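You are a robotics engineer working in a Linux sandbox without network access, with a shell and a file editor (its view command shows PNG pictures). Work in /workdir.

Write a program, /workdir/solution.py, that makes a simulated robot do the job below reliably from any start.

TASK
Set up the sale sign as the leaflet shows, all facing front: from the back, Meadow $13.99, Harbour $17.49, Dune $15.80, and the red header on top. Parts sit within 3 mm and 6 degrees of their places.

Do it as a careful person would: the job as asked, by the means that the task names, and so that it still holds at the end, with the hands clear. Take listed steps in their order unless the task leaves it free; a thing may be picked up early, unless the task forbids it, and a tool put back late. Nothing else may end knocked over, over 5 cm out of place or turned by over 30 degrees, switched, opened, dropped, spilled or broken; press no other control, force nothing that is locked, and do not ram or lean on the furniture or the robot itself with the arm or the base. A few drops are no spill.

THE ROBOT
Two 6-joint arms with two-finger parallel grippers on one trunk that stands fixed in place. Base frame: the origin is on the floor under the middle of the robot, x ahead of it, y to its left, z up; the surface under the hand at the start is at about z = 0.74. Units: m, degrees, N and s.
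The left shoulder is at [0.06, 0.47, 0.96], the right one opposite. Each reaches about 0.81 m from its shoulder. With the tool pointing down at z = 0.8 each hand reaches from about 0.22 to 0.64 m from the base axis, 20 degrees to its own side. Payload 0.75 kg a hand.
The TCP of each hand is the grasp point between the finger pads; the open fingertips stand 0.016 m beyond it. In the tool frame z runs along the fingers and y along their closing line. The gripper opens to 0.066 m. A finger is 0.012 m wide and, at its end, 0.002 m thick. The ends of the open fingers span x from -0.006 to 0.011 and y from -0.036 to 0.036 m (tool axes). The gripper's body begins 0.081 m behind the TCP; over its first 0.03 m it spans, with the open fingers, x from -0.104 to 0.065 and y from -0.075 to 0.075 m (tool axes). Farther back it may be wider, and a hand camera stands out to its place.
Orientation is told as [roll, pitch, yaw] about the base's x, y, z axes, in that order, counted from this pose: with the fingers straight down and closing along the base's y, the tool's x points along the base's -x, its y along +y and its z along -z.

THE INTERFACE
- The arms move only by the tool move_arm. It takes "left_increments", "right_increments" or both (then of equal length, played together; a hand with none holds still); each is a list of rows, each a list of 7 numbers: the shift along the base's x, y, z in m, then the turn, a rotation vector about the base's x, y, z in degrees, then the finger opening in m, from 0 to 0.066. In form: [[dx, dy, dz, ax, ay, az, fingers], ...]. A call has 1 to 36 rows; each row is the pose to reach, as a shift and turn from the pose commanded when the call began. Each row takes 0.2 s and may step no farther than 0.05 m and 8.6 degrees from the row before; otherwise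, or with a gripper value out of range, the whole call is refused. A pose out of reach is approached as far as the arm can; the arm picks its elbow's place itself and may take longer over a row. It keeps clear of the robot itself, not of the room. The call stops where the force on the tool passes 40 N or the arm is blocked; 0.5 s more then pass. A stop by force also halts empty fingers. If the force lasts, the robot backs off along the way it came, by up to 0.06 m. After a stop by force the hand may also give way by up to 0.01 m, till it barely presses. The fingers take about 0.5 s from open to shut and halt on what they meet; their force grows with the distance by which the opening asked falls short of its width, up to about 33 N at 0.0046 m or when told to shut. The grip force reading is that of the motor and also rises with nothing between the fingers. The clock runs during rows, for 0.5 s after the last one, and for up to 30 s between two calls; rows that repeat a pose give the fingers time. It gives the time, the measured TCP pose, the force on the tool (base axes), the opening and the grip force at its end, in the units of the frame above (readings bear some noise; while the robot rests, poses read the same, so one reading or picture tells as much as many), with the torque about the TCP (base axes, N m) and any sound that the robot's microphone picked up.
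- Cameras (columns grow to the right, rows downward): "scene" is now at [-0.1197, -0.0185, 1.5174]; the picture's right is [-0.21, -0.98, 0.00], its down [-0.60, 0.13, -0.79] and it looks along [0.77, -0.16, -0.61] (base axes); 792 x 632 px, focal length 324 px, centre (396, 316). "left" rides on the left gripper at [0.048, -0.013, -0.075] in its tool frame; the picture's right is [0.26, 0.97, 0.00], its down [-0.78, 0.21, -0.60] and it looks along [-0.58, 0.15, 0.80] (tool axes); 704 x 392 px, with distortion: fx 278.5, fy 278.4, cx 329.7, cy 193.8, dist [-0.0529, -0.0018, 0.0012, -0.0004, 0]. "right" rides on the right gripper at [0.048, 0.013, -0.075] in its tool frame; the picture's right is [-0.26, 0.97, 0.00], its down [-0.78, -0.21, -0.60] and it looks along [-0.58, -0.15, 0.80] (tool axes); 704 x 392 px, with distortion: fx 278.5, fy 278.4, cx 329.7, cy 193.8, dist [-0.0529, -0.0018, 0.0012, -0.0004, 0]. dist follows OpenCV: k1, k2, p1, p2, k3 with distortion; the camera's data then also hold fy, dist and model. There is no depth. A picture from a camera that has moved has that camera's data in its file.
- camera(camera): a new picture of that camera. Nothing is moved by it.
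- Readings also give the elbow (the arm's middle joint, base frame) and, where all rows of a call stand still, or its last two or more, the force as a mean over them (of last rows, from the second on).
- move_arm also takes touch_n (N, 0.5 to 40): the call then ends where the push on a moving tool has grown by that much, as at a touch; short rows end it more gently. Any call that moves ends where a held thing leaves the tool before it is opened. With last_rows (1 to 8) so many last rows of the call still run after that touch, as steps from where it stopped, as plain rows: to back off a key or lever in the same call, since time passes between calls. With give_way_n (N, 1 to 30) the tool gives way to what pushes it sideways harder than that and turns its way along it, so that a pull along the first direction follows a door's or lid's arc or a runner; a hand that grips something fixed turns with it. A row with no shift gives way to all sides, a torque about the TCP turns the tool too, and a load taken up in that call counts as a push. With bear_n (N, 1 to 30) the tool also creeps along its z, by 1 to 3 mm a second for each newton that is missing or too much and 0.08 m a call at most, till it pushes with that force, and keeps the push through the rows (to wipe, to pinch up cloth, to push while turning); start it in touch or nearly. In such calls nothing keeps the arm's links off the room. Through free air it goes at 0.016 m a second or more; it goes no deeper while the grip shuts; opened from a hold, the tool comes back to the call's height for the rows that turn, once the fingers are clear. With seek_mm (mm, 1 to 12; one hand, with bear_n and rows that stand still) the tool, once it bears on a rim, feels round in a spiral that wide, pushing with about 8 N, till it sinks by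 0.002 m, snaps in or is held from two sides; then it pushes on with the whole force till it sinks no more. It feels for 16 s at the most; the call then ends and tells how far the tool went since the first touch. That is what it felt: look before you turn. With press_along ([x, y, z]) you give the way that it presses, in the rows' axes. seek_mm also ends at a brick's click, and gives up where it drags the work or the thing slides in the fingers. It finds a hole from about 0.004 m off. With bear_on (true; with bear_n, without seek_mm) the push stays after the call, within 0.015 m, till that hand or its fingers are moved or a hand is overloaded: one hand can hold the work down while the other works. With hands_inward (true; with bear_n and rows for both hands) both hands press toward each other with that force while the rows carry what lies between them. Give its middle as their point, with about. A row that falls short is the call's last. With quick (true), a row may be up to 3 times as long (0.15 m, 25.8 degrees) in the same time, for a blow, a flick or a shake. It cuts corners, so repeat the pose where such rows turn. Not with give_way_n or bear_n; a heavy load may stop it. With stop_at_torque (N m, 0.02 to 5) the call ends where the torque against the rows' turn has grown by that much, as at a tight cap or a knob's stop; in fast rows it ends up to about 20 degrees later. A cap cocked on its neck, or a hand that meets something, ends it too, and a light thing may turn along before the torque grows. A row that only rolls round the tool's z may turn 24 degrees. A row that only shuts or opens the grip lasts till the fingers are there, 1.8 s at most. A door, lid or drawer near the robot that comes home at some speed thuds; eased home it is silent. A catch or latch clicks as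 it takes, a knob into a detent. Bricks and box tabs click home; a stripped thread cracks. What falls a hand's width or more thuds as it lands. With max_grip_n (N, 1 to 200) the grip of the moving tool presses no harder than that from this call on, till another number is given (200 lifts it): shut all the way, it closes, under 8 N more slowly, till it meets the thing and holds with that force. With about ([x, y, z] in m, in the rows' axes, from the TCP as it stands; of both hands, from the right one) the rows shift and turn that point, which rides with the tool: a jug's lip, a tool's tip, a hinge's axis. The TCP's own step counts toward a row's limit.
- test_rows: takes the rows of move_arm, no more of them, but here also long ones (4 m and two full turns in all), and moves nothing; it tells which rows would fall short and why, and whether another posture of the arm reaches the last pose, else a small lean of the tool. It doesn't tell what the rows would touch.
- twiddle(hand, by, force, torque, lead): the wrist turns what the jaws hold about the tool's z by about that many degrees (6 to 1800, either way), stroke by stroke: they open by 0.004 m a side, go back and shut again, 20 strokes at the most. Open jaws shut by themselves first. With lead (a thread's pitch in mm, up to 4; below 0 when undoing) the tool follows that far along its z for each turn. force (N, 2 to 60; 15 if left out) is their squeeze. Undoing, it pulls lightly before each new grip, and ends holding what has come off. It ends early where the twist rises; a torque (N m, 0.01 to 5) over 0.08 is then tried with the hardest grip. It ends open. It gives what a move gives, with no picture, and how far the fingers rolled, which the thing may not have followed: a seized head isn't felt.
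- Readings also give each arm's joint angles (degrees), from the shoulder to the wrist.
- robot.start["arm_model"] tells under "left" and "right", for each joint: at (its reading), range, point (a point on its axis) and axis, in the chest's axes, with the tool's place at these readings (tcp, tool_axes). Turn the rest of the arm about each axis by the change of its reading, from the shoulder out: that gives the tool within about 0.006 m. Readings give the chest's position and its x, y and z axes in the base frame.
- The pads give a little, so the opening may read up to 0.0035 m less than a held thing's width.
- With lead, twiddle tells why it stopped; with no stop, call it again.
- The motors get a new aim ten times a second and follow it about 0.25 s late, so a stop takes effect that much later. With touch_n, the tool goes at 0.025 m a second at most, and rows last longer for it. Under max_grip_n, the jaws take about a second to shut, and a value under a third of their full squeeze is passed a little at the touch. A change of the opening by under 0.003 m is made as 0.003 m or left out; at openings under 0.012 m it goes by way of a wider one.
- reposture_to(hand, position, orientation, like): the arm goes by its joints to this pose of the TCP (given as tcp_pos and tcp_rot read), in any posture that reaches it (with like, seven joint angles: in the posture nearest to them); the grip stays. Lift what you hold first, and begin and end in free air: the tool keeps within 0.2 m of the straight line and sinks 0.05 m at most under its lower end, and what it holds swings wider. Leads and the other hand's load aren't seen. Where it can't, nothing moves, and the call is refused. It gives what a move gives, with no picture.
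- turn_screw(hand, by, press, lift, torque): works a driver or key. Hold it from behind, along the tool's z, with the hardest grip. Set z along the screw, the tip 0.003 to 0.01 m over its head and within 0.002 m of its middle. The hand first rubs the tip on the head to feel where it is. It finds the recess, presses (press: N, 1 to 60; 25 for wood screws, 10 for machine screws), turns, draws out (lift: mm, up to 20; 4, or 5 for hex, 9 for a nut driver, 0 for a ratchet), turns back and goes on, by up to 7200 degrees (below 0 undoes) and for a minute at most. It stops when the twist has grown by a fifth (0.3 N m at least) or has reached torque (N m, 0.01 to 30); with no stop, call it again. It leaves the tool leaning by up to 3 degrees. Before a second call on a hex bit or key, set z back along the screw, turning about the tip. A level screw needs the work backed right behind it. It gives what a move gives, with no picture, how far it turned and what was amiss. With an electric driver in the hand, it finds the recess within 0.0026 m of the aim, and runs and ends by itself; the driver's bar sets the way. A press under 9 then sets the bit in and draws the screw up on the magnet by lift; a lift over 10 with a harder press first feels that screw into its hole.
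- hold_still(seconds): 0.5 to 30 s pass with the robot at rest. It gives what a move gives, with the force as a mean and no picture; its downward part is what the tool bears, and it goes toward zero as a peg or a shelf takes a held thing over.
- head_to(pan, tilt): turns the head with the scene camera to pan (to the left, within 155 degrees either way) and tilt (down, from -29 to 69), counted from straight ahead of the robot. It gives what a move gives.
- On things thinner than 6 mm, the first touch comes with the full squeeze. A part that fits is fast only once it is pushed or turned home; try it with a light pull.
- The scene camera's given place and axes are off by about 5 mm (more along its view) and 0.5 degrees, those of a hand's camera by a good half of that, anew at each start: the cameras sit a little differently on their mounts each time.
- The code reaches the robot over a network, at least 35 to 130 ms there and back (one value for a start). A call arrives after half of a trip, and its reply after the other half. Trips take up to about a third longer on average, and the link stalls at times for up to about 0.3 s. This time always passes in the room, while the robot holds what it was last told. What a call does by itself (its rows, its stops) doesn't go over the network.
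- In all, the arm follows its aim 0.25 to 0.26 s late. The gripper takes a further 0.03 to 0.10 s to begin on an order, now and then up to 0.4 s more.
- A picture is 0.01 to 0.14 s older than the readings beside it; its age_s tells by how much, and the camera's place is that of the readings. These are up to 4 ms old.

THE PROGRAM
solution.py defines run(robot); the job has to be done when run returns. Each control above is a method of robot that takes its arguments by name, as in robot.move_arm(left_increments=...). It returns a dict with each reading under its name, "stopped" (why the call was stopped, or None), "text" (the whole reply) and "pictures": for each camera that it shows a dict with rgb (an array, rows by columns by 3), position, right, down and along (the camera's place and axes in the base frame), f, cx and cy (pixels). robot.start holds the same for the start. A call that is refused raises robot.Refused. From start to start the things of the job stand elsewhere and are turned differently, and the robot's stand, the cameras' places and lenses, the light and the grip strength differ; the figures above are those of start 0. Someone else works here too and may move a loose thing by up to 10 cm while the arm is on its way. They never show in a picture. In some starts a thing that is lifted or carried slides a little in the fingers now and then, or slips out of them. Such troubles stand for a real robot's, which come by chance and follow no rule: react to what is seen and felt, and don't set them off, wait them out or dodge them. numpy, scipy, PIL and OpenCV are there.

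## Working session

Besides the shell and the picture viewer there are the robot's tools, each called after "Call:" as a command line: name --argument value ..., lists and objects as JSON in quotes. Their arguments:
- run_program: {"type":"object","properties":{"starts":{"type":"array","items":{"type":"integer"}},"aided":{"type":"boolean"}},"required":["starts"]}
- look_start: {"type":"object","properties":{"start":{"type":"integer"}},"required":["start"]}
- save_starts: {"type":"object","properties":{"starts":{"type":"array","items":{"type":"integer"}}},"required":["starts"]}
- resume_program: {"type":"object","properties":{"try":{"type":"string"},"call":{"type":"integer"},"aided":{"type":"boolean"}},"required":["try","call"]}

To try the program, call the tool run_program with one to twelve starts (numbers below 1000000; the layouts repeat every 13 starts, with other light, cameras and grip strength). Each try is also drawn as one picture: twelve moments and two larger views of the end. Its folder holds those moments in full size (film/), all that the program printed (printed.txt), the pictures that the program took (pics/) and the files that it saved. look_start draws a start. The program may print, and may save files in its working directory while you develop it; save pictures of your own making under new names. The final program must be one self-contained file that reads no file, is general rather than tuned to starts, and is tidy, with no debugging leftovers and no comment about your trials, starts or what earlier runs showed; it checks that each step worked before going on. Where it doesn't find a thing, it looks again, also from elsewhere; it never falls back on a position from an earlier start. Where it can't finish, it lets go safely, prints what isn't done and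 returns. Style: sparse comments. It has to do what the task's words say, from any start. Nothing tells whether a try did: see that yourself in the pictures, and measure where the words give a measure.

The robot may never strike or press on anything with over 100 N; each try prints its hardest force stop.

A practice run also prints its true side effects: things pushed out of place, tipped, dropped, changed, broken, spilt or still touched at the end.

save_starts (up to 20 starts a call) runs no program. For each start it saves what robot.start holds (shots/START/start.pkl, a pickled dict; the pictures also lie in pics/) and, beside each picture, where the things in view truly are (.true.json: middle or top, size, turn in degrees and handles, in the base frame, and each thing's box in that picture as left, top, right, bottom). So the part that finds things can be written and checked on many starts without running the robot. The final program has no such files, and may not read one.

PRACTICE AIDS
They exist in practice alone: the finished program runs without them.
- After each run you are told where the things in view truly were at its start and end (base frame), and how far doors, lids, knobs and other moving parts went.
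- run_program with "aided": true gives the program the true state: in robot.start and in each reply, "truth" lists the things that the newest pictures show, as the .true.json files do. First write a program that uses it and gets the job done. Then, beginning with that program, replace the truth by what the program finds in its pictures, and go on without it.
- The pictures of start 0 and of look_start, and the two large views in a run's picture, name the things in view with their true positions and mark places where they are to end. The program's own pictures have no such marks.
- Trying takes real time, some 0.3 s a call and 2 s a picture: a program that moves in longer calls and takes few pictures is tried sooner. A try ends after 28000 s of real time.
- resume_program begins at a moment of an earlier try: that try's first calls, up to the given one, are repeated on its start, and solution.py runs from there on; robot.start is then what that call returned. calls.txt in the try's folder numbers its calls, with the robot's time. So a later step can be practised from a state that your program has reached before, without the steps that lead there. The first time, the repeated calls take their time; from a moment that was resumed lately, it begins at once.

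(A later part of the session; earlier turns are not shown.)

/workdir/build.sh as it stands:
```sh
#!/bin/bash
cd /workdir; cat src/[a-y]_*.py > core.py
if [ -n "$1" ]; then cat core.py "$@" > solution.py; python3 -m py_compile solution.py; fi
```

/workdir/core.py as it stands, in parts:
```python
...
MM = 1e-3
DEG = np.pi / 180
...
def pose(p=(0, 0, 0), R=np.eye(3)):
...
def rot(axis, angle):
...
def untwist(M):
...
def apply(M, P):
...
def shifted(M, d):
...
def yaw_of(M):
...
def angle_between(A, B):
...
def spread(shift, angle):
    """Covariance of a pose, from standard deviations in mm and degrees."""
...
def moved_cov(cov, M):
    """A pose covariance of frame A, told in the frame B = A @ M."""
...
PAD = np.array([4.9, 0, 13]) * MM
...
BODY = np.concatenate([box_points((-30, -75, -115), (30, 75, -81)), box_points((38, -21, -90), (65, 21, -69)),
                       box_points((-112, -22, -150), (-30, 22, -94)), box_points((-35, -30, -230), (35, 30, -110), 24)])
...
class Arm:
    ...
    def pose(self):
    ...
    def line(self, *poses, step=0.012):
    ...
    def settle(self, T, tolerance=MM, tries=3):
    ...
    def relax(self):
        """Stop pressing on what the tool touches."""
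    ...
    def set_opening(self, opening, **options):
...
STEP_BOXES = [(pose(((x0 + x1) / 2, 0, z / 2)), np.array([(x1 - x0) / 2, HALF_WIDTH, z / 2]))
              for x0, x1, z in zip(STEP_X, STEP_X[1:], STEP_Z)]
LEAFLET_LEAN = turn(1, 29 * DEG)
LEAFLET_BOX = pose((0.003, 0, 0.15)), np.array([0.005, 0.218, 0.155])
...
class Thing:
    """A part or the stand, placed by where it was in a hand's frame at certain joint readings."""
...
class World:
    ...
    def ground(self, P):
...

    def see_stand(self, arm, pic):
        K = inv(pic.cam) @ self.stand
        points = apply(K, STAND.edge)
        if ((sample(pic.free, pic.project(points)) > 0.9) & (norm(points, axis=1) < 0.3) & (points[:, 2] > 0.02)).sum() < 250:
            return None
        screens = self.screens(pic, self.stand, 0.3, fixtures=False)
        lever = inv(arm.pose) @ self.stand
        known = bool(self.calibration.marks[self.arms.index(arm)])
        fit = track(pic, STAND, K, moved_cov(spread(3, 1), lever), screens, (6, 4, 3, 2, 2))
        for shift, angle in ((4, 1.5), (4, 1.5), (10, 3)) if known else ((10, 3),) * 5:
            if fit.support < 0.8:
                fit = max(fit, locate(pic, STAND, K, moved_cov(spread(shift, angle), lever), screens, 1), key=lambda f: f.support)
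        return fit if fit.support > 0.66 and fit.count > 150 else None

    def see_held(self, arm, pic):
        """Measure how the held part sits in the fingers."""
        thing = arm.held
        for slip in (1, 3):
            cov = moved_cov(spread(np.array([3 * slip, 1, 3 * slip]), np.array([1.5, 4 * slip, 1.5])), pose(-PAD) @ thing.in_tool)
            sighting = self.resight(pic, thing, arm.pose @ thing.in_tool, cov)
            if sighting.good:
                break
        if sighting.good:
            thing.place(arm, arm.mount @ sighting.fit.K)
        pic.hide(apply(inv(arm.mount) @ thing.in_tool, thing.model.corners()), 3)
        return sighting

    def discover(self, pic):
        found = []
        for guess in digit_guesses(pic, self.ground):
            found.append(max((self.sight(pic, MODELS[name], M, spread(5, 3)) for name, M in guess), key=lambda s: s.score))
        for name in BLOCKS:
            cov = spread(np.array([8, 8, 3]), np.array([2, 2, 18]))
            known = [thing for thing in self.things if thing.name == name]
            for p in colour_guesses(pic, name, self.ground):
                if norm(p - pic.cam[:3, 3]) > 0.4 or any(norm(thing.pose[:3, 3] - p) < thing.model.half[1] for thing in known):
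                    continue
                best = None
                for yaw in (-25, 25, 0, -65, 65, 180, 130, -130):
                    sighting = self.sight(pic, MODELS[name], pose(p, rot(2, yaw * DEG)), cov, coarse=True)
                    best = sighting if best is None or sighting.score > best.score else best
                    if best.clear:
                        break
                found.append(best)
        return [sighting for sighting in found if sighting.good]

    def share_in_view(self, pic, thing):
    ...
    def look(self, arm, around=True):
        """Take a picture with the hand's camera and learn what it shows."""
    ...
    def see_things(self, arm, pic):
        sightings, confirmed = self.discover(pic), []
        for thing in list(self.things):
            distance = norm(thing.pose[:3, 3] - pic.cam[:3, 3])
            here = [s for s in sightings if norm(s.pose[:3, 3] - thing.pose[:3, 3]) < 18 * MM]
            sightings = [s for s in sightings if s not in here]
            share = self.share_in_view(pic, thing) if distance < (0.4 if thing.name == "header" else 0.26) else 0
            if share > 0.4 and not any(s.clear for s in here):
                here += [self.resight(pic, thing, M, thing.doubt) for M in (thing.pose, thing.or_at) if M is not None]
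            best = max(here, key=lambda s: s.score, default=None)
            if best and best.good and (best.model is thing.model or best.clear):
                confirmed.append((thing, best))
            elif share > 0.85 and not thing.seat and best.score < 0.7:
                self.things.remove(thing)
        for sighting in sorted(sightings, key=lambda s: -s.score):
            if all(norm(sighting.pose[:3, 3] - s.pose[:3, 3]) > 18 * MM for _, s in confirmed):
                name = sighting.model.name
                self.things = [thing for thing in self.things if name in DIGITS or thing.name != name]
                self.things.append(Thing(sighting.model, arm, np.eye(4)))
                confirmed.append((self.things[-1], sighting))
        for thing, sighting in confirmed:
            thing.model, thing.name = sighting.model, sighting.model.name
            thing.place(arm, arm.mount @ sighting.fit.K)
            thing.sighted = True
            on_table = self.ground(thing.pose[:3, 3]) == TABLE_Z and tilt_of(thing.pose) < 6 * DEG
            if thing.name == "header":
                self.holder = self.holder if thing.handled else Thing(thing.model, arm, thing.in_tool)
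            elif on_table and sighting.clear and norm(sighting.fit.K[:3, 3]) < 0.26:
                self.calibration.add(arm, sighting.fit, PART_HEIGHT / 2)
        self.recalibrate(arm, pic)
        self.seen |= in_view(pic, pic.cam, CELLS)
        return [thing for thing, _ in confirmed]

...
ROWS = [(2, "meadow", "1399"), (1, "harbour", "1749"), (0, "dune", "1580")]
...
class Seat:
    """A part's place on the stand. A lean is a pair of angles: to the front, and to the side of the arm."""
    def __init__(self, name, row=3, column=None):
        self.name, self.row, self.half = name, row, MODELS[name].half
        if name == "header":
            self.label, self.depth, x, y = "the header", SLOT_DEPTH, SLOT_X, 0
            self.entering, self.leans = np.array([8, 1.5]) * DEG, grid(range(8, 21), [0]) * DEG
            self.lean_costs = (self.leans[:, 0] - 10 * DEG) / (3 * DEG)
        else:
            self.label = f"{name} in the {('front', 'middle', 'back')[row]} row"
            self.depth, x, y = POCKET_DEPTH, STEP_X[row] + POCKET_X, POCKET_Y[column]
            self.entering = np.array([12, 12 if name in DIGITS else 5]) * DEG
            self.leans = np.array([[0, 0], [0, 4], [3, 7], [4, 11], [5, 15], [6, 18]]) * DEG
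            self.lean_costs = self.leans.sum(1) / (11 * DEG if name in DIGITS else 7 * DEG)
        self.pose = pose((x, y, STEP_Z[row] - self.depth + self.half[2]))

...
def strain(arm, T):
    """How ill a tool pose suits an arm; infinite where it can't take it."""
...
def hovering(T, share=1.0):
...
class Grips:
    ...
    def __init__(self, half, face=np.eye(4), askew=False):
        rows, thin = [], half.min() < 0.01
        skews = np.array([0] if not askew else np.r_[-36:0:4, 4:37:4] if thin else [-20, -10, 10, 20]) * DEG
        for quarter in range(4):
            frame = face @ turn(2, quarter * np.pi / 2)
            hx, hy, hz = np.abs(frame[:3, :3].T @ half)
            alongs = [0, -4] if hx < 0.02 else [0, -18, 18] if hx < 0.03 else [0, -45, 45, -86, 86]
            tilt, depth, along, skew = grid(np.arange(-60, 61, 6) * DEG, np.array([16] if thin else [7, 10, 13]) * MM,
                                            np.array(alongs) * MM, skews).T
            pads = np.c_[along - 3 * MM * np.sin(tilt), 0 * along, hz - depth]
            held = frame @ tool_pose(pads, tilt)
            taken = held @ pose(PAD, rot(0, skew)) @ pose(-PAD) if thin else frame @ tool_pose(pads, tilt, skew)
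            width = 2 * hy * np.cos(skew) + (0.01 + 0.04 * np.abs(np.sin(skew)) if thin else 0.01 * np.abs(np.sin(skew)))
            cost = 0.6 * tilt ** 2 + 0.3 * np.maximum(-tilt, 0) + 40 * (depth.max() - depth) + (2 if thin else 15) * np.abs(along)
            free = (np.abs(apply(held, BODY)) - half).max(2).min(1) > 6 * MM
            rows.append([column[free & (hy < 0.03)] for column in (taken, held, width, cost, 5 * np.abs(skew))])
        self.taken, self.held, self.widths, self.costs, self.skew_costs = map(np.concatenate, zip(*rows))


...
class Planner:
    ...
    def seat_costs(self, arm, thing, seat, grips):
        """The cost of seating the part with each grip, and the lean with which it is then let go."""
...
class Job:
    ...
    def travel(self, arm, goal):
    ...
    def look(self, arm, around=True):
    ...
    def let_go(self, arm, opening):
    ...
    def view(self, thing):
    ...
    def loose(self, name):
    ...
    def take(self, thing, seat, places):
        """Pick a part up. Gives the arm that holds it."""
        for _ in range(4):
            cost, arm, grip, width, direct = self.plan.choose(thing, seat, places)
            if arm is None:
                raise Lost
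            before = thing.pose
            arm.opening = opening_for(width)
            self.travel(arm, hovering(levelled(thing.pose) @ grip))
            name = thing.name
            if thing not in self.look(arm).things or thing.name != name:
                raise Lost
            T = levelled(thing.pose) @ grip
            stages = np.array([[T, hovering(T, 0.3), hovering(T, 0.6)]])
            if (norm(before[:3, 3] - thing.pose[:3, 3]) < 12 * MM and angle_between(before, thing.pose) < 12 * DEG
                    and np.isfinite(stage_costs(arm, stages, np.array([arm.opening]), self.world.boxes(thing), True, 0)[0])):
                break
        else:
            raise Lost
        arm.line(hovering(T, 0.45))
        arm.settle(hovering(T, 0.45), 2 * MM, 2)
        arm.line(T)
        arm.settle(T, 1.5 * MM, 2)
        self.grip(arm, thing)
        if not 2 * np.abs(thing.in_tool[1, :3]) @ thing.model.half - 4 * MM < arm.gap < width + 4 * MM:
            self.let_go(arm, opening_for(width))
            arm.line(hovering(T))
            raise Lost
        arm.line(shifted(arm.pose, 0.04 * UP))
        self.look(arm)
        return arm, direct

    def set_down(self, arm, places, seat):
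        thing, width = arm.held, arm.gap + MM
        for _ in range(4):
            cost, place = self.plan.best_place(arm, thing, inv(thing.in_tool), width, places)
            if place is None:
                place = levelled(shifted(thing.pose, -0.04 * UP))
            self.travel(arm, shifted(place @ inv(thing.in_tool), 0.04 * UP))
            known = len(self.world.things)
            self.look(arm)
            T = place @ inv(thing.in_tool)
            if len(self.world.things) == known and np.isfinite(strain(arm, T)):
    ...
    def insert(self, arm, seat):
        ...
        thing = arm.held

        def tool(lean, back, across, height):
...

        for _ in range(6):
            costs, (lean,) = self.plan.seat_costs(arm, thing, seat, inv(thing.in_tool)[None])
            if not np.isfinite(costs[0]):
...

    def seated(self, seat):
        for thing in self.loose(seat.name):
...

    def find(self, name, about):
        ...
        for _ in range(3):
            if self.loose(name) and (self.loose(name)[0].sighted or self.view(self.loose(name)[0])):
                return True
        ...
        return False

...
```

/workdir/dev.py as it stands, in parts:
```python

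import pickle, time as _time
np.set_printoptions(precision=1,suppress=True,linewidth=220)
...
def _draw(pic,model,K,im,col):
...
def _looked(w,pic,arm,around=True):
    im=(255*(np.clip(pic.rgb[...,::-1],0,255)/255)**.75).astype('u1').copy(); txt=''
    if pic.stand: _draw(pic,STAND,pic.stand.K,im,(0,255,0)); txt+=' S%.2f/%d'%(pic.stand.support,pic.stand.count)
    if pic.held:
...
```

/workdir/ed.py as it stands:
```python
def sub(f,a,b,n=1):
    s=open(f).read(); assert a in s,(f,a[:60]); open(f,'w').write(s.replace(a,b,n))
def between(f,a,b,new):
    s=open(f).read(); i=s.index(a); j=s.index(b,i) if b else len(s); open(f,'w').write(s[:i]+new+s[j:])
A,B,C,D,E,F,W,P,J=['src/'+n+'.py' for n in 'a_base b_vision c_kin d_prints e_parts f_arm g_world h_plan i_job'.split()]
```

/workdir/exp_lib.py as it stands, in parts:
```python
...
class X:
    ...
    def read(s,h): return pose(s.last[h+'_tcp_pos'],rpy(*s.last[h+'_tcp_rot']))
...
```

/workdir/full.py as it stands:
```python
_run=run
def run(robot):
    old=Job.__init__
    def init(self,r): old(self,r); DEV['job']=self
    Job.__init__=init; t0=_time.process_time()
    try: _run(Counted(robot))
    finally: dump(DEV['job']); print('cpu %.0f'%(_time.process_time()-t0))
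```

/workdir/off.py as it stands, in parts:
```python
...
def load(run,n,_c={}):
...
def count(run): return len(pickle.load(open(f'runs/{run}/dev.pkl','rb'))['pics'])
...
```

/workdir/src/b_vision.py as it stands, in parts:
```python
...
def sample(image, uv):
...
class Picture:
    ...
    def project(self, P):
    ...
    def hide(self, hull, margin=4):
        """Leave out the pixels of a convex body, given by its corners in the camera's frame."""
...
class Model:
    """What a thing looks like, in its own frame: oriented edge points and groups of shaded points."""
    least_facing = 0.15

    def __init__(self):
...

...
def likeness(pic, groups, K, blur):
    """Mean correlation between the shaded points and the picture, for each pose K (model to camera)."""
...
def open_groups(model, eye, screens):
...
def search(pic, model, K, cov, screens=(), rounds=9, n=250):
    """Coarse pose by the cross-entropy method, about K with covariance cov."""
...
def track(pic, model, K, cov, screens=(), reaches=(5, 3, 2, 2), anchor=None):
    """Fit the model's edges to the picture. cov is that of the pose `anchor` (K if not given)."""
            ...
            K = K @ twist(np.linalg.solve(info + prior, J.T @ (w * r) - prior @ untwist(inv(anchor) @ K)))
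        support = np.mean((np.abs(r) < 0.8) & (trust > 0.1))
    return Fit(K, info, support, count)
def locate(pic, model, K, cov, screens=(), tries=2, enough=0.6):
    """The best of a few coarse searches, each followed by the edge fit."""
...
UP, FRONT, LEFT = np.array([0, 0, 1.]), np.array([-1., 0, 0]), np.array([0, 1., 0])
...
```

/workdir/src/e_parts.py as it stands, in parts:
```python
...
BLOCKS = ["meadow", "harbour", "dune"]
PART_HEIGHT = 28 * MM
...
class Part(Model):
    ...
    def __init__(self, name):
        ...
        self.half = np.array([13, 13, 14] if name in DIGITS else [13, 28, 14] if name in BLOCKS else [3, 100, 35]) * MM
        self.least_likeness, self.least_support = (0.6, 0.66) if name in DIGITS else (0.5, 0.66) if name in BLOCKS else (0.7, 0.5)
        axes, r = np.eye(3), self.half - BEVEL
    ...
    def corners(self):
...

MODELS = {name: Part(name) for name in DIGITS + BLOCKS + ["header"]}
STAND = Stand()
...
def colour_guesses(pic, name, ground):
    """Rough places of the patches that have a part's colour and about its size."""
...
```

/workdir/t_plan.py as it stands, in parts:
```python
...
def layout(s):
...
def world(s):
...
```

View /workdir/v/a.png

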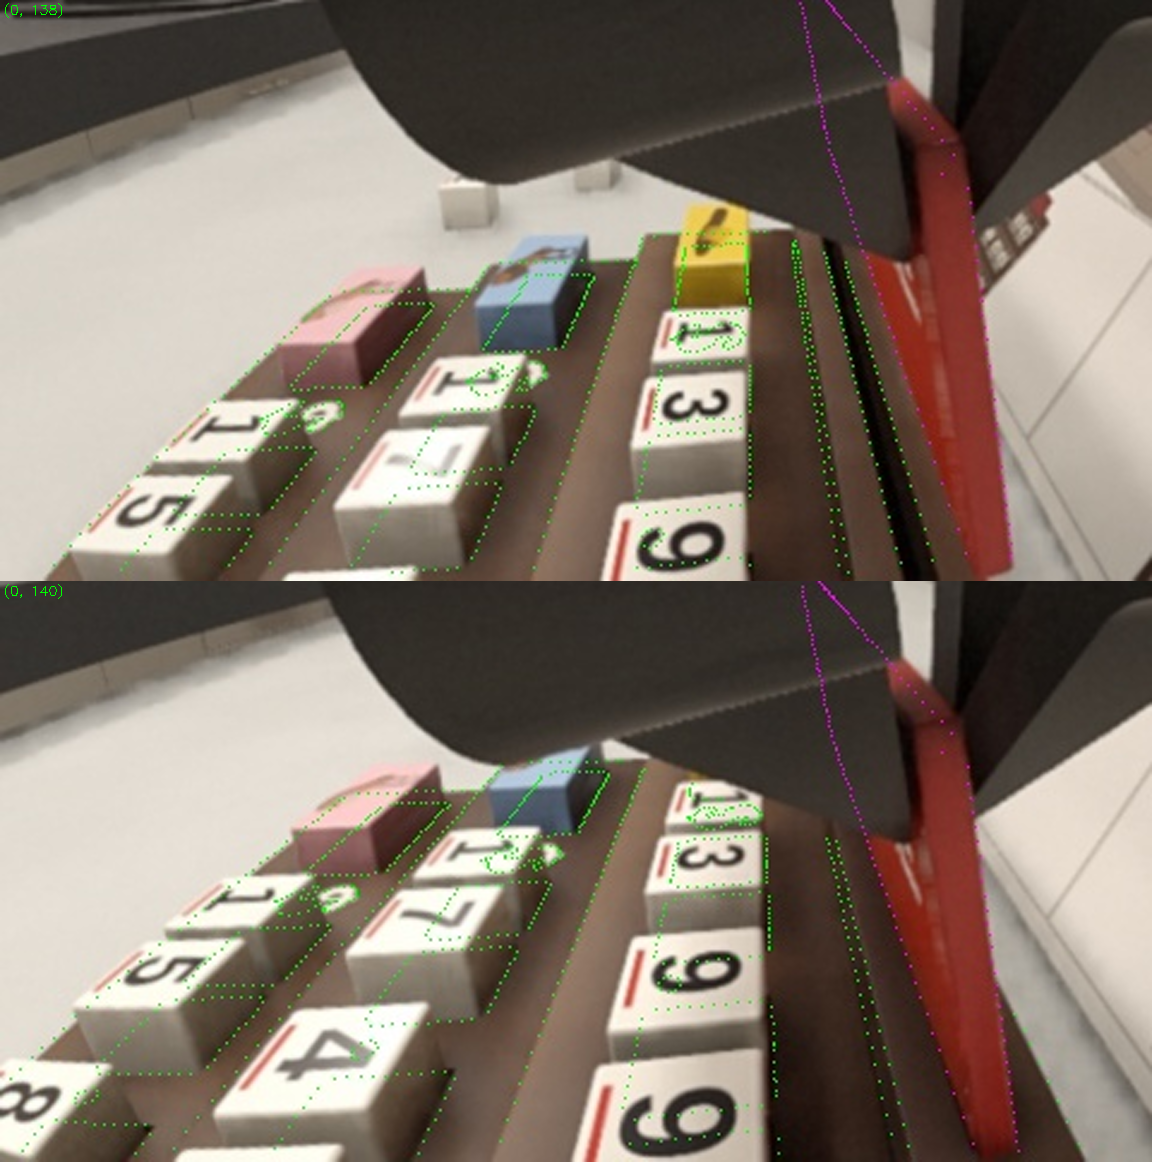

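```bash
cd /workdir; python3 - <<'E'
from ed import *
sub(E,'''MODELS = {name''','''class Assembly(Stand):
    """The stand with the parts that sit in it, which are its clearest marks."""

    def __init__(self, seats):
        super().__init__()
        self.members = [(MODELS[seat.name], seat.pose[:3, 3]) for seat in seats]
        self.along = np.concatenate([self.along] + [model.along for model, _ in self.members])
        self.sign = np.concatenate([self.sign] + [model.sign for model, _ in self.members])

    def edges_from(self, eye):
        edges = [super().edges_from(eye)]
        for model, p in self.members:
            P, keep = model.edges_from(eye - p)
            edges.append((P + p, keep & (P[:, 2] > -4 * MM)))
        return map(np.concatenate, zip(*edges))


MODELS = {name''')
sub(E,"if name in BLOCKS else (0.7, 0.5)","if name in BLOCKS else (0.65, 0.6)")
between(W,'    def see_stand(','    def see_held(','''    def see_stand(self, arm, pic):
        K = inv(pic.cam) @ self.stand
        points = apply(K, STAND.edge)
        if ((sample(pic.free, pic.project(points)) > 0.9) & (norm(points, axis=1) < 0.3) & (points[:, 2] > 0.02)).sum() < 200:
            return None
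        model = Assembly([thing.seat for thing in self.things if thing.seat])
        screens = [(inv(self.stand) @ thing.pose, thing.model.half - 1.2 * MM * bool(thing.seat)) for thing in self.things
                   if norm(thing.pose[:3, 3] - self.stand[:3, 3]) < 0.35]
        lever = inv(arm.pose) @ self.stand
        known = bool(self.calibration.marks[self.arms.index(arm)])
        fit = track(pic, model, K, moved_cov(spread(3, 1), lever), screens, (6, 4, 3, 2, 2))
        for shift, angle in ((3, 1), (4, 1.5), (10, 3)) if known else ((10, 3),) * 5:
            if fit.support < 0.8:
                fit = max(fit, locate(pic, model, K, moved_cov(spread(shift, angle), lever), screens, 1), key=lambda f: f.support)
        return fit if fit.support > 0.66 and fit.count > 130 else None

''')
sub(W,'''            known = [thing for thing in self.things if thing.name == name]
            for p in colour_guesses(pic, name, self.ground):
''','''            known = [thing for thing in self.things if thing.name == name]
            if any(thing.seat or thing is arm.held for thing in known for arm in self.arms):
                continue
            for p in colour_guesses(pic, name, self.ground):
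''')
sub(W,'''        return [sighting for sighting in found if sighting.good]
''','''        return [s for s in found if s.good and abs(s.pose[2, 3] - PART_HEIGHT / 2 - self.ground(s.pose[:3, 3])) < 14 * MM]
''')
sub(W,"            if share > 0.4 and not any","            if share > (0.2 if thing.name == \"header\" else 0.4) and not any")
sub(W,"if best and best.good and (best.model is thing.model or best.clear):","if best and best.good and (best.model is thing.model or best.clear and not thing.seat):")
sub(W,"            if all(norm(sighting.pose[:3, 3] - s.pose[:3, 3]) > 18 * MM for _, s in confirmed):","            if all(norm(sighting.pose[:3, 3] - s.pose[:3, 3]) > 18 * MM for _, s in confirmed):")
sub(W,'''                self.holder = self.holder if thing.handled else Thing(thing.model, arm, thing.in_tool)
''','''                self.holder = self.holder if thing.handled else Thing(thing.model, arm, thing.in_tool)
                thing.doubt = spread(np.array([3, 3, 2]), np.array([0.8, 0.8, 1.2]))
''')
sub(P,"np.array([8, 1.5]) * DEG","np.array([8, 2.2]) * DEG")
sub(P,"            free = (np.abs(apply(held, BODY)) - half).max(2).min(1) > 6 * MM\n","""            free = (np.abs(apply(held, BODY)) - half).max(2).min(1) > 6 * MM
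            if thin:
                free &= (along <= 0) & (tilt < 31 * DEG)
""")
between(J,'        for _ in range(6):\n            costs, (lean,)','    def seated(','''        for _ in range(4):
            costs, (lean,) = self.plan.seat_costs(arm, thing, seat, inv(thing.in_tool)[None])
            if not np.isfinite(costs[0]):
                return False
            entering, grip = np.maximum(lean, seat.entering), thing.in_tool
            self.travel(arm, tool(entering, 3.5, 3.5, 22))
            self.look(arm, False)
            arm.line(tool(entering, 3.5, 3.5, 6))
            self.look(arm, False)
            if angle_between(grip, thing.in_tool) > 4 * DEG:
                continue
            arm.settle(tool(entering, 3.5, 3.5, 2.5), 1.5 * MM, 2)
            if seat.name == "header":
                stroke = [(entering, 3.5, 3.5, -1.5), (entering, -1.5, 3.5, -2), (entering, -1.5, -4, -2), (lean, -1, -3, -4)]
            else:
                back, across = 8 * np.tan(lean) - [1.5, 2]
                stroke = [(entering, 3.5, 3.5, -4.5), (entering, -1, min(across, -1), -5.5), (lean, back, across, -10)]
            arm.line(*[tool(*entry) for entry in stroke], step=2 * MM)
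            self.look(arm, False)
            corner = apply(inv(self.world.stand @ seat.pose) @ thing.pose, seat.corner(arm.side)) - seat.corner(arm.side)
            arm.relax()
            if corner[2] < seat.depth + (1 if seat.name == "header" else -2) * MM and norm(corner[:2]) < 4.5 * MM:
                self.drop_in(arm, seat, tool((0, 0), 3, 0, -4))
                return True
            arm.line(shifted(arm.pose, 0.025 * UP))
        return False

    def drop_in(self, arm, seat, upright):
        """Let the part fall home. The header is pushed upright between the loose fingers, so that it slides down."""
        thing = arm.held
        self.let_go(arm, arm.gap + (11 if seat.name == "header" else 5) * MM)
        if seat.name == "header":
            T = upright @ pose(PAD, rot(0, np.arange(-24, 25) * DEG)) @ pose(-PAD)
            costs = strain(arm, T) + np.abs(np.arange(-24, 25)) / 3
            if np.isfinite(costs.min()):
                arm.line(T[costs.argmin()], step=2 * MM)
            arm.set_opening(0.04)
        arm.line(shifted(arm.pose, 0.02 * UP), hovering(arm.pose))
        thing.or_at = self.world.stand @ seat.pose
        if seat.name != "header":
            self.look(arm)
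        if not self.seated(seat):
            self.view(thing)

''')
sub(J,'''            if self.loose(name) and (self.loose(name)[0].sighted or self.view(self.loose(name)[0])):''','''            if self.loose(name) and self.view(self.loose(name)[0]):''')
s=open('dev.py').read()
s=s.replace("import pickle, time as _time","import pickle, time as _time, builtins as _b\n_log=open('log.txt','w')\ndef print(*a,**k):\n    _b.print(*a,file=_log,flush=True)\n    if str(a[0]).startswith(('Not done','The ','cpu','!')): _b.print(*a)")
s=s.replace("_draw(pic,STAND,pic.stand.K,im,(0,255,0))","_draw(pic,STAND,pic.stand.K,im,(0,255,0))")
open('dev.py','w').write(s)
E
./build.sh dev.py full.py; grep -B3 -A12 '===== dune' runs/013_start1/printed.txt | cut -c1-130;  grep -A8 '===== harbour' runs/013_start2/printed.txt | cut -c1-130
cat > t_s2.py <<'E'
from off import *
import types
seats=[Seat(n,r,c) for r,b,p in ROWS for c,n in enumerate([b,*p])]
for n in (138,139,140,141,154):
    pic=load('013_start0',n); r=pic.r; t0=time.time(); model=Assembly(seats); K=inv(pic.cam)@r['stand']; pic.hide(apply(inv(r['mount'])@(r['held'] or load('013_start0',n-1).r['held'])[1],MODELS['header'].corners()),3)
    sc=[(s.pose,s.half-1.2*MM) for s in seats]; f=track(pic,model,K,spread(3,1),sc,(6,4,3,2,2)); c=pose((.21,-.1,.06))
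    print(n,'%.2f'%f.support,f.count,untwist(inv(K@c)@f.K@c)*U,'%.2fs'%(time.time()-t0))
E
python3 t_s2.py
```

```text
L109 c419 r S0.80/323 H9 0.95/0.93 G[-0.  -1.6  0.4] y90.4 r2.2 t5.1 gap24.8 [] off[-0.5 -0.3  0.5  0.2 -0.6 -0.2]
  -- drop_in c420
L110 c423 r S0.83/538 [9 7 1 4 9 har mea] off[-0.8 -0.3  0.1  1.3 -0.8  0.2]
===== dune in the front row c423
  -- take c423
  -- LOST in take
L111 c425 r S0.85/396 [hea 9 1 3]
L112 c427 r S0.84/630 [9 0]
L113 c429 r [dun]
  -- take c429
  -- LOST in take
L114 c431 r []
L115 c433 r S0.92/180 [9 9 3]
L116 c435 r [hea]
L117 c437 r S0.90/652 [9 0 4 9 9 3]
L118 c439 r S0.77/351 []
===== harbour in the middle row c730
  -- take c730
L219 c734 r [har]
L220 c739 r Hhar 0.59/0.54 G[-0.4 -0.   1.5] y-180.0 r-0.0 t6.3 gap55.0 []
  -- set_down c739
L221 c741 r Hhar 0.52/0.75 G[-0.8 -3.  -2.1] y179.7 r-1.9 t-0.6 gap55.0 []
L222 c746 r [dun har]
  -- take c746
L223 c750 l [dun]
138 0.72 1511 [-0.52 -0.94  1.2   0.1  -0.52 -0.05] 0.11s
139 0.69 1542 [-1.66 -1.77  0.75  0.5  -0.79 -0.48] 0.11s
140 0.69 1528 [-1.48 -0.37  0.31  0.3  -0.67 -0.24] 0.10s
141 0.69 1419 [-1.54 -0.44  0.27  0.33 -0.66 -0.27] 0.12s
154 0.70 1446 [-0.53 -1.05  1.2   0.03 -0.41 -0.15] 0.10s
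```

```bash
cd /workdir; python3 - <<'E'
from ed import *
sub(B,"        support = np.mean((np.abs(r) < 0.8) & (trust > 0.1))","        support = np.mean((np.abs(r) < 0.8 + model.play * pic.f[0] / apply(K, P)[:, 2]) & (trust > 0.1))")
sub(B,"    least_facing = 0.15\n","    least_facing, play = 0.15, 0\n")
sub(E,"        self.members = [","        self.play = 0.03 * MM * len(seats)\n        self.members = [")
E
./build.sh dev.py full.py; python3 t_s2.py | cut -c1-14; cat > t_b.py <<'E'
from off import *
import t_plan,sys,types
run=sys.argv[1]; s=int(run.split('start')[1])%13; true=[(k,M) for k,M in t_plan.layout(s)]; out=[]; ims=[]
for n in range(0,count(run)):
    pic=load(run,n); r=pic.r
    if r['held']: continue
    w=World([]); w.stand=r['stand']; w.fixtures=[(pose((.27,0,0))@LEAFLET_LEAN@LEAFLET_BOX[0],LEAFLET_BOX[1])]+STEP_BOXES
    w.things=[types.SimpleNamespace(name=k,pose=M,model=MODELS[k],seat=None) for k,M in r['things'] if k not in BLOCKS]
    for x in w.discover(pic):
        if x.model.name in BLOCKS:
            cand=[M for k,M in true if k==x.model.name]+[w.stand@Seat(b,rw,0).pose for rw,b,_ in ROWS if b==x.model.name]
            ok=min(max(norm(M[:3,3]-x.pose[:3,3])/.016,angle_between(M,x.pose)/.2) for M in cand)<1
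            gs=[round(float(likeness(pic,[g],x.fit.K,0)),2) for g in open_groups(x.model,inv(x.fit.K)[:3,3],())]
            out.append((ok,n,x.model.name[:3],round(x.likeness,2),round(x.fit.support,2),x.fit.count,gs,int(norm(x.fit.K[:3,3])*1e3),(x.pose[:3,3]*1e3).astype(int).tolist(),int(yaw_of(x.pose)/DEG)))
for o in out:
    if not o[0]: print(*o)
T=np.array([o[3:6] for o in out if o[0]]); print(len(T),np.percentile(T,[5,15,30,50],axis=0))
E
(python3 t_b.py 013_start1 > v/p1.txt & python3 t_b.py 013_start0 > v/p2.txt; wait); cat v/p1.txt v/p2.txt
```

```text
138 0.93 1511 
139 0.92 1542 
140 0.91 1528 
141 0.92 1419 
154 0.92 1446 
False 0 mea 0.9 0.99 147 [1.0, 0.95, 0.74] 328 [611, -349, 751] 0
False 0 har 0.89 1.0 71 [0.98, 0.92, 0.76] 368 [592, -424, 752] -9
False 15 mea 0.98 0.98 109 [0.99, 0.96] 158 [342, 1, 755] -20
False 16 mea 0.93 1.0 124 [1.0, 0.97, 0.81] 155 [340, 0, 754] -20
False 84 har 0.78 0.88 26 [0.51, 0.3] 260 [568, 19, 754] -1
False 90 har 0.67 0.94 34 [0.48, 0.36] 279 [568, 22, 754] 0
False 94 har 0.53 0.95 100 [0.58, 0.54, 0.46] 272 [553, -21, 784] 1
False 110 mea 0.71 0.86 21 [0.69, -0.01, -0.32] 372 [662, 56, 756] 9
False 110 har 0.71 0.77 39 [0.55, 0.58] 324 [567, 17, 757] 0
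False 112 har 0.66 0.75 12 [0.36, 0.37] 262 [566, -68, 780] 177
False 113 dun 0.56 0.75 32 [0.17, -0.04] 321 [772, -125, 753] -53
False 114 dun 0.56 0.78 32 [0.18, -0.03] 318 [772, -126, 753] -53
False 138 har 0.87 0.91 85 [0.82] 246 [564, -28, 783] -10
False 158 har 0.67 1.0 14 [0.65, 0.17] 385 [567, 36, 757] -4
False 158 dun 0.57 0.88 42 [0.77, 0.43] 208 [677, -292, 751] -75
False 159 har 0.62 0.94 18 [0.84, 0.44] 394 [569, 49, 753] 1
False 159 dun 0.93 0.8 44 [0.83, 0.41] 194 [675, -292, 754] -73
False 159 dun 0.9 0.84 70 [0.67, 0.86] 372 [493, 17, 749] 0
False 164 har 0.77 0.94 17 [0.88, 0.17] 330 [585, 27, 753] -177
27 [[ 0.66  0.8  60.4 ]
 [ 0.78  0.85 68.8 ]
 [ 0.83  0.92 84.4 ]
 [ 0.85  0.95 98.  ]]
False 55 har 0.57 0.77 147 [0.52, 0.76, 0.43] 294 [543, -21, 787] 3
False 76 har 0.5 0.67 147 [0.46, 0.8, 0.25] 218 [538, -36, 791] -7
False 81 mea 0.74 0.88 26 [0.76, 0.31, -0.16] 338 [661, 40, 754] 2
False 81 har 0.68 0.85 33 [0.53, 0.39] 299 [564, 15, 753] -1
False 85 har 0.61 0.8 55 [0.66, 0.82, 0.36] 248 [539, -20, 789] -1
False 91 mea 0.72 0.73 33 [0.73, 0.36, -0.05] 371 [659, 51, 754] -1
False 101 har 0.61 0.83 58 [0.64, 0.79, 0.4] 262 [543, -21, 786] 1
False 101 dun 0.51 0.84 75 [0.62, 0.5, 0.39] 205 [474, -16, 781] -2
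False 108 har 0.79 0.76 25 [0.76] 272 [546, -11, 784] 77
False 123 har 0.54 0.72 124 [0.52, 0.82, 0.28] 222 [542, -40, 790] -6
False 141 har 0.76 0.82 22 [0.53, 0.71] 350 [545, 25, 755] -8
False 147 har 0.68 0.86 29 [0.73, 0.62] 344 [539, 28, 754] 5
False 158 mea 0.63 0.74 147 [0.76, 0.65, 0.49] 394 [611, -11, 801] 2
False 159 mea 0.62 0.71 147 [0.75, 0.63, 0.48] 395 [611, -9, 802] 3
False 161 mea 0.63 0.73 147 [0.74, 0.61, 0.53] 397 [613, -11, 801] 2
False 163 mea 0.65 0.68 147 [0.76, 0.66, 0.54] 400 [615, -13, 800] 2
False 165 mea 0.63 0.73 147 [0.74, 0.65, 0.48] 392 [610, -9, 803] 2
False 167 mea 0.62 0.79 147 [0.75, 0.64, 0.48] 395 [611, -10, 802] 2
False 169 mea 0.62 0.72 147 [0.74, 0.63, 0.5] 394 [611, -10, 802] 3
False 171 mea 0.62 0.75 147 [0.75, 0.65, 0.48] 393 [609, -8, 803] 2
38 [[ 0.63  0.83 60.1 ]
 [ 0.76  0.88 67.55]
 [ 0.81  0.9  70.  ]
 [ 0.86  0.93 88.  ]]
```

```bash
cd /workdir; ls runs/013_start0 | grep -v '^L[0-9]'; python3 - <<'E'
from ed import *
sub(W,'''                if norm(p - pic.cam[:3, 3]) > 0.4 or any(''','''                if norm(p - pic.cam[:3, 3]) > 0.34 or any(''')
sub(W,'''                found.append(best)
''','''                if best.clear and best.fit.count > 55:
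                    found.append(best)
''')
E
./build.sh dev.py full.py
```

```text
calls.txt
dev.pkl
film
film.png
pics
printed.txt
solution.py
```

Call:
run_program --starts '[1,2,11]' --aided true

```text
start 1: the program ran to its end; ended at 1073 s after 621 calls; force stops 0; side effects: none; picture: runs/014_start1/film.png
truly, at the start (base frame, m): dune style block middle [0.434, -0.341, 0.754], turned -97.0 degrees; harbour style block middle [0.577, -0.417, 0.754], turned -101.0 degrees; meadow style block middle [0.597, -0.342, 0.754], turned -91.0 degrees; number one cube middle [0.659, 0.16, 0.754], turned -103.0 degrees; number five cube middle [0.675, 0.096, 0.754], turned -70.0 degrees; number eight cube middle [0.609, 0.051, 0.754], turned -92.0 degrees; number zero cube middle [0.545, -0.273, 0.754], turned -66.0 degrees; number one cube middle [0.353, -0.384, 0.754], turned -104.0 degrees; number seven cube middle [0.415, -0.033, 0.754], turned -97.0 degrees; number four cube middle [0.562, 0.144, 0.754], turned -96.0 degrees; number nine cube middle [0.426, 0.025, 0.754], turned -125.0 degrees; number one cube middle [0.444, 0.267, 0.754], turned -126.0 degrees; number three cube middle [0.601, 0.254, 0.754], turned -126.0 degrees; number nine cube middle [0.425, 0.177, 0.754], turned -62.0 degrees; number nine cube middle [0.664, 0.307, 0.754], turned -97.0 degrees; sale header middle [0.696, -0.377, 0.781], turned -58.0 degrees
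truly, at the end (base frame, m): dune style block middle [0.505, -0.026, 0.767], turned -90.0 degrees; harbour style block middle [0.57, -0.026, 0.779], turned -90.0 degrees; meadow style block middle [0.637, -0.025, 0.791], turned -89.0 degrees; number one cube middle [0.504, -0.098, 0.767], turned -90.0 degrees; number five cube middle [0.505, -0.13, 0.767], turned -90.0 degrees; number eight cube middle [0.505, -0.172, 0.767], turned -90.0 degrees; number zero cube middle [0.505, -0.204, 0.767], turned -90.0 degrees; number one cube middle [0.571, -0.098, 0.779], turned -90.0 degrees; number seven cube middle [0.571, -0.13, 0.779], turned -90.0 degrees; number four cube middle [0.571, -0.171, 0.779], turned -91.0 degrees; number nine cube middle [0.637, -0.203, 0.791], turned -90.0 degrees; number one cube middle [0.637, -0.097, 0.791], turned -90.0 degrees; number three cube middle [0.636, -0.13, 0.791], turned -90.0 degrees; number nine cube middle [0.636, -0.171, 0.791], turned -90.0 degrees; number nine cube middle [0.571, -0.204, 0.779], turned -90.0 degrees; sale header middle [0.683, -0.11, 0.819], turned -90.0 degrees
The sign is set up.
cpu 79

start 2: the program ran to its end; ended at 780 s after 473 calls; force stops 0; side effects: none; picture: runs/014_start2/film.png
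truly, at the start (base frame, m): dune style block middle [0.377, -0.023, 0.754], turned -65.0 degrees; harbour style block middle [0.579, -0.249, 0.754], turned -81.0 degrees; meadow style block middle [0.594, -0.107, 0.754], turned -79.0 degrees; number one cube middle [0.526, 0.357, 0.754], turned -95.0 degrees; number five cube middle [0.659, 0.404, 0.754], turned -86.0 degrees; number eight cube middle [0.613, 0.266, 0.754], turned -75.0 degrees; number zero cube middle [0.519, -0.117, 0.754], turned -61.0 degrees; number one cube middle [0.379, -0.095, 0.754], turned -115.0 degrees; number seven cube middle [0.547, 0.311, 0.754], turned -102.0 degrees; number four cube middle [0.664, 0.306, 0.754], turned -91.0 degrees; number nine cube middle [0.451, 0.256, 0.754], turned -74.0 degrees; number one cube middle [0.558, 0.518, 0.754], turned -100.0 degrees; number three cube middle [0.719, 0.385, 0.754], turned -92.0 degrees; number nine cube middle [0.427, 0.389, 0.754], turned -85.0 degrees; number nine cube middle [0.475, 0.453, 0.754], turned -105.0 degrees; sale header middle [0.667, -0.182, 0.781], turned -97.0 degrees
truly, at the end (base frame, m): dune style block middle [0.505, 0.174, 0.767], turned -90.0 degrees; harbour style block middle [0.57, 0.174, 0.779], turned -90.0 degrees; meadow style block middle [0.636, 0.174, 0.791], turned -90.0 degrees; number one cube middle [0.504, 0.102, 0.767], turned -90.0 degrees; number five cube middle [0.504, 0.07, 0.767], turned -90.0 degrees; number eight cube middle [0.505, 0.028, 0.767], turned -90.0 degrees; number zero cube middle [0.504, -0.005, 0.767], turned -89.0 degrees; number one cube middle [0.636, 0.102, 0.791], turned -90.0 degrees; number seven cube middle [0.571, 0.069, 0.779], turned -89.0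 degrees; number four cube middle [0.57, 0.028, 0.779], turned -90.0 degrees; number nine cube middle [0.637, -0.005, 0.791], turned -90.0 degrees; number one cube middle [0.57, 0.102, 0.779], turned -90.0 degrees; number three cube middle [0.637, 0.069, 0.791], turned -90.0 degrees; number nine cube middle [0.571, -0.005, 0.779], turned -90.0 degrees; number nine cube middle [0.636, 0.028, 0.791], turned -90.0 degrees; sale header middle [0.683, 0.09, 0.819], turned -90.0 degrees
The sign is set up.
cpu 60

start 11: the program ran to its end; ended at 958 s after 568 calls; force stops 0; side effects: none; picture: runs/014_start11/film.png
truly, at the start (base frame, m): dune style block middle [0.371, -0.199, 0.754], turned -124.0 degrees; harbour style block middle [0.472, -0.324, 0.754], turned -57.0 degrees; meadow style block middle [0.633, -0.293, 0.754], turned -62.0 degrees; number one cube middle [0.41, 0.09, 0.754], turned -89.0 degrees; number five cube middle [0.657, 0.095, 0.754], turned -87.0 degrees; number eight cube middle [0.597, 0.069, 0.754], turned -101.0 degrees; number zero cube middle [0.545, -0.315, 0.754], turned -67.0 degrees; number one cube middle [0.402, -0.393, 0.754], turned -126.0 degrees; number seven cube middle [0.541, 0.129, 0.754], turned -86.0 degrees; number four cube middle [0.633, 0.154, 0.754], turned -98.0 degrees; number nine cube middle [0.481, 0.056, 0.754], turned -116.0 degrees; number one cube middle [0.535, 0.314, 0.754], turned -110.0 degrees; number three cube middle [0.595, 0.283, 0.754], turned -84.0 degrees; number nine cube middle [0.424, 0.22, 0.754], turned -71.0 degrees; number nine cube middle [0.478, 0.246, 0.754], turned -83.0 degrees; sale header middle [0.77, -0.363, 0.781], turned -71.0 degrees
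truly, at the end (base frame, m): dune style block middle [0.504, -0.026, 0.767], turned -90.0 degrees; harbour style block middle [0.57, -0.026, 0.779], turned -90.0 degrees; meadow style block middle [0.637, -0.025, 0.791], turned -90.0 degrees; number one cube middle [0.57, -0.098, 0.779], turned -90.0 degrees; number five cube middle [0.504, -0.13, 0.767], turned -90.0 degrees; number eight cube middle [0.504, -0.172, 0.767], turned -90.0 degrees; number zero cube middle [0.504, -0.204, 0.767], turned -90.0 degrees; number one cube middle [0.637, -0.097, 0.791], turned -90.0 degrees; number seven cube middle [0.57, -0.13, 0.779], turned -90.0 degrees; number four cube middle [0.57, -0.172, 0.779], turned -90.0 degrees; number nine cube middle [0.637, -0.203, 0.791], turned -89.0 degrees; number one cube middle [0.505, -0.098, 0.767], turned -90.0 degrees; number three cube middle [0.636, -0.13, 0.791], turned -90.0 degrees; number nine cube middle [0.636, -0.172, 0.791], turned -90.0 degrees; number nine cube middle [0.57, -0.204, 0.779], turned -90.0 degrees; sale header middle [0.683, -0.11, 0.819], turned -90.0 degrees
The sign is set up.
cpu 70
```

```bash
cd /workdir; cat > sm.py <<'E'
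import sys,re,glob
for d in sorted(glob.glob('runs/%s_*'%sys.argv[1])):
    out=''; L=open(d+'/log.txt').read().split('\n'); prevG=None; notes=[]
    for l in L:
        if l.startswith('====='): w=l.split(); out+=' |%s%s'%(w[1][:3] if w[1]!='the' else 'H','' if w[1]=='the' else w[4][0])+'@'+w[-1][1:]+' '
        elif 'LOST' in l: out+='!LOST!'
        elif l.startswith('  --'): out+={'take':'T','set_down':'s','insert':'I','drop_in':'d','view':'V','press':'P','nudge':'N'}.get(l.split()[1],'?'); prevG=None if 'take' in l else prevG
        elif l.startswith('L'):
            m=re.search(r' H(\w+) (\S+)/(\S+) G\[(.*?)\] y(\S+) r(\S+) t(\S+)',l)
            out+='.'
            if m:
                G=[float(x) for x in m[4].split()]+[float(m[7])]
                if float(m[2])<(.6 if m[1].isdigit() else .5) or float(m[3])<.66: out=out[:-1]+'x'
                if prevG and (max(abs(a-b) for a,b in zip(G[:3],prevG))>2.5 or abs(G[3]-prevG[3])>4): notes.append('%s slip %s->%s'%(l.split()[0],prevG,G))
                prevG=G
        elif 'TEXT' in l or 'stopped' in l or l.startswith('!'): notes.append(l.strip()[:150])
    print(d[5:],out); [print('    ',n) for n in notes[:8]]
E
python3 sm.py 014
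```

```text
014_start1 .............................. |meab@98 T..I...d. |1b@119 T..s..T..I...d. |3b@157 T..s..T..Is..T..I...d. |9b@216 T..s..T..I...d. |9b@253 T..I...d. |harm@275 T..I...d. |1m@296 T..I...d. |7m@316 T..I...d. |4m@336 T..s..T..I...d. |9m@378 T..s..T..I...d. |dunf@416 T..I...d. |1f@437 T..s..T..I...d. |5f@478 T.xsx.T..I...d. |8f@515 T..s..T..I...d. |0f@554 T..I...d. |H@575 V.T..s..V.T..I...dV.
014_start11 ..................... |meab@76 T..I...d. |1b@97 T..I...d. |3b@118 T..s..T..I...d. |9b@158 T..s..T..I...d. |9b@195 T..I...d. |harm@216 T..I...d. |1m@236 T..I...d. |7m@256 T..s..T..I...d. |4m@294 T..s..T..I...d. |9m@333 T..s..T..I...d. |dunf@373 T..I...d. |1f@393 T..s..T..I...d. |5f@429 T..s..T..I...d. |8f@465 T..s..T..I...d. |0f@502 T..I...d. |H@521 V.T..s..V.T..I...dV.
     L129 slip [-1.9, -0.1, 0.9, 29.2]->[-2.1, -0.1, 4.2, 33.2]
     L140 slip [0.2, 0.7, -0.1, 0.1]->[0.3, 1.6, 3.6, -0.2]
     L146 slip [0.7, 89.4, 21.7, -2.7]->[0.3, 89.4, 21.7, 2.1]
014_start2 ............ |meab@42 T..s..T..I...d. |9b@82 T..I...d.V.T...I...d. |9b@127 T..I...d. |3b@146 T..I...d. |1b@166 T..I...d. |harm@185 T..s..T..I...d. |9m@226 T..I...d. |4m@248 T..I...d. |7m@270 T..I...d. |1m@291 T..I...d. |dunf@311 T..I...d. |0f@331 T..I...d. |8f@351 T..I...d. |5f@375 T..I...d. |1f@395 T..I...d. |H@413 V.T..s..V.T..I......dV.
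```

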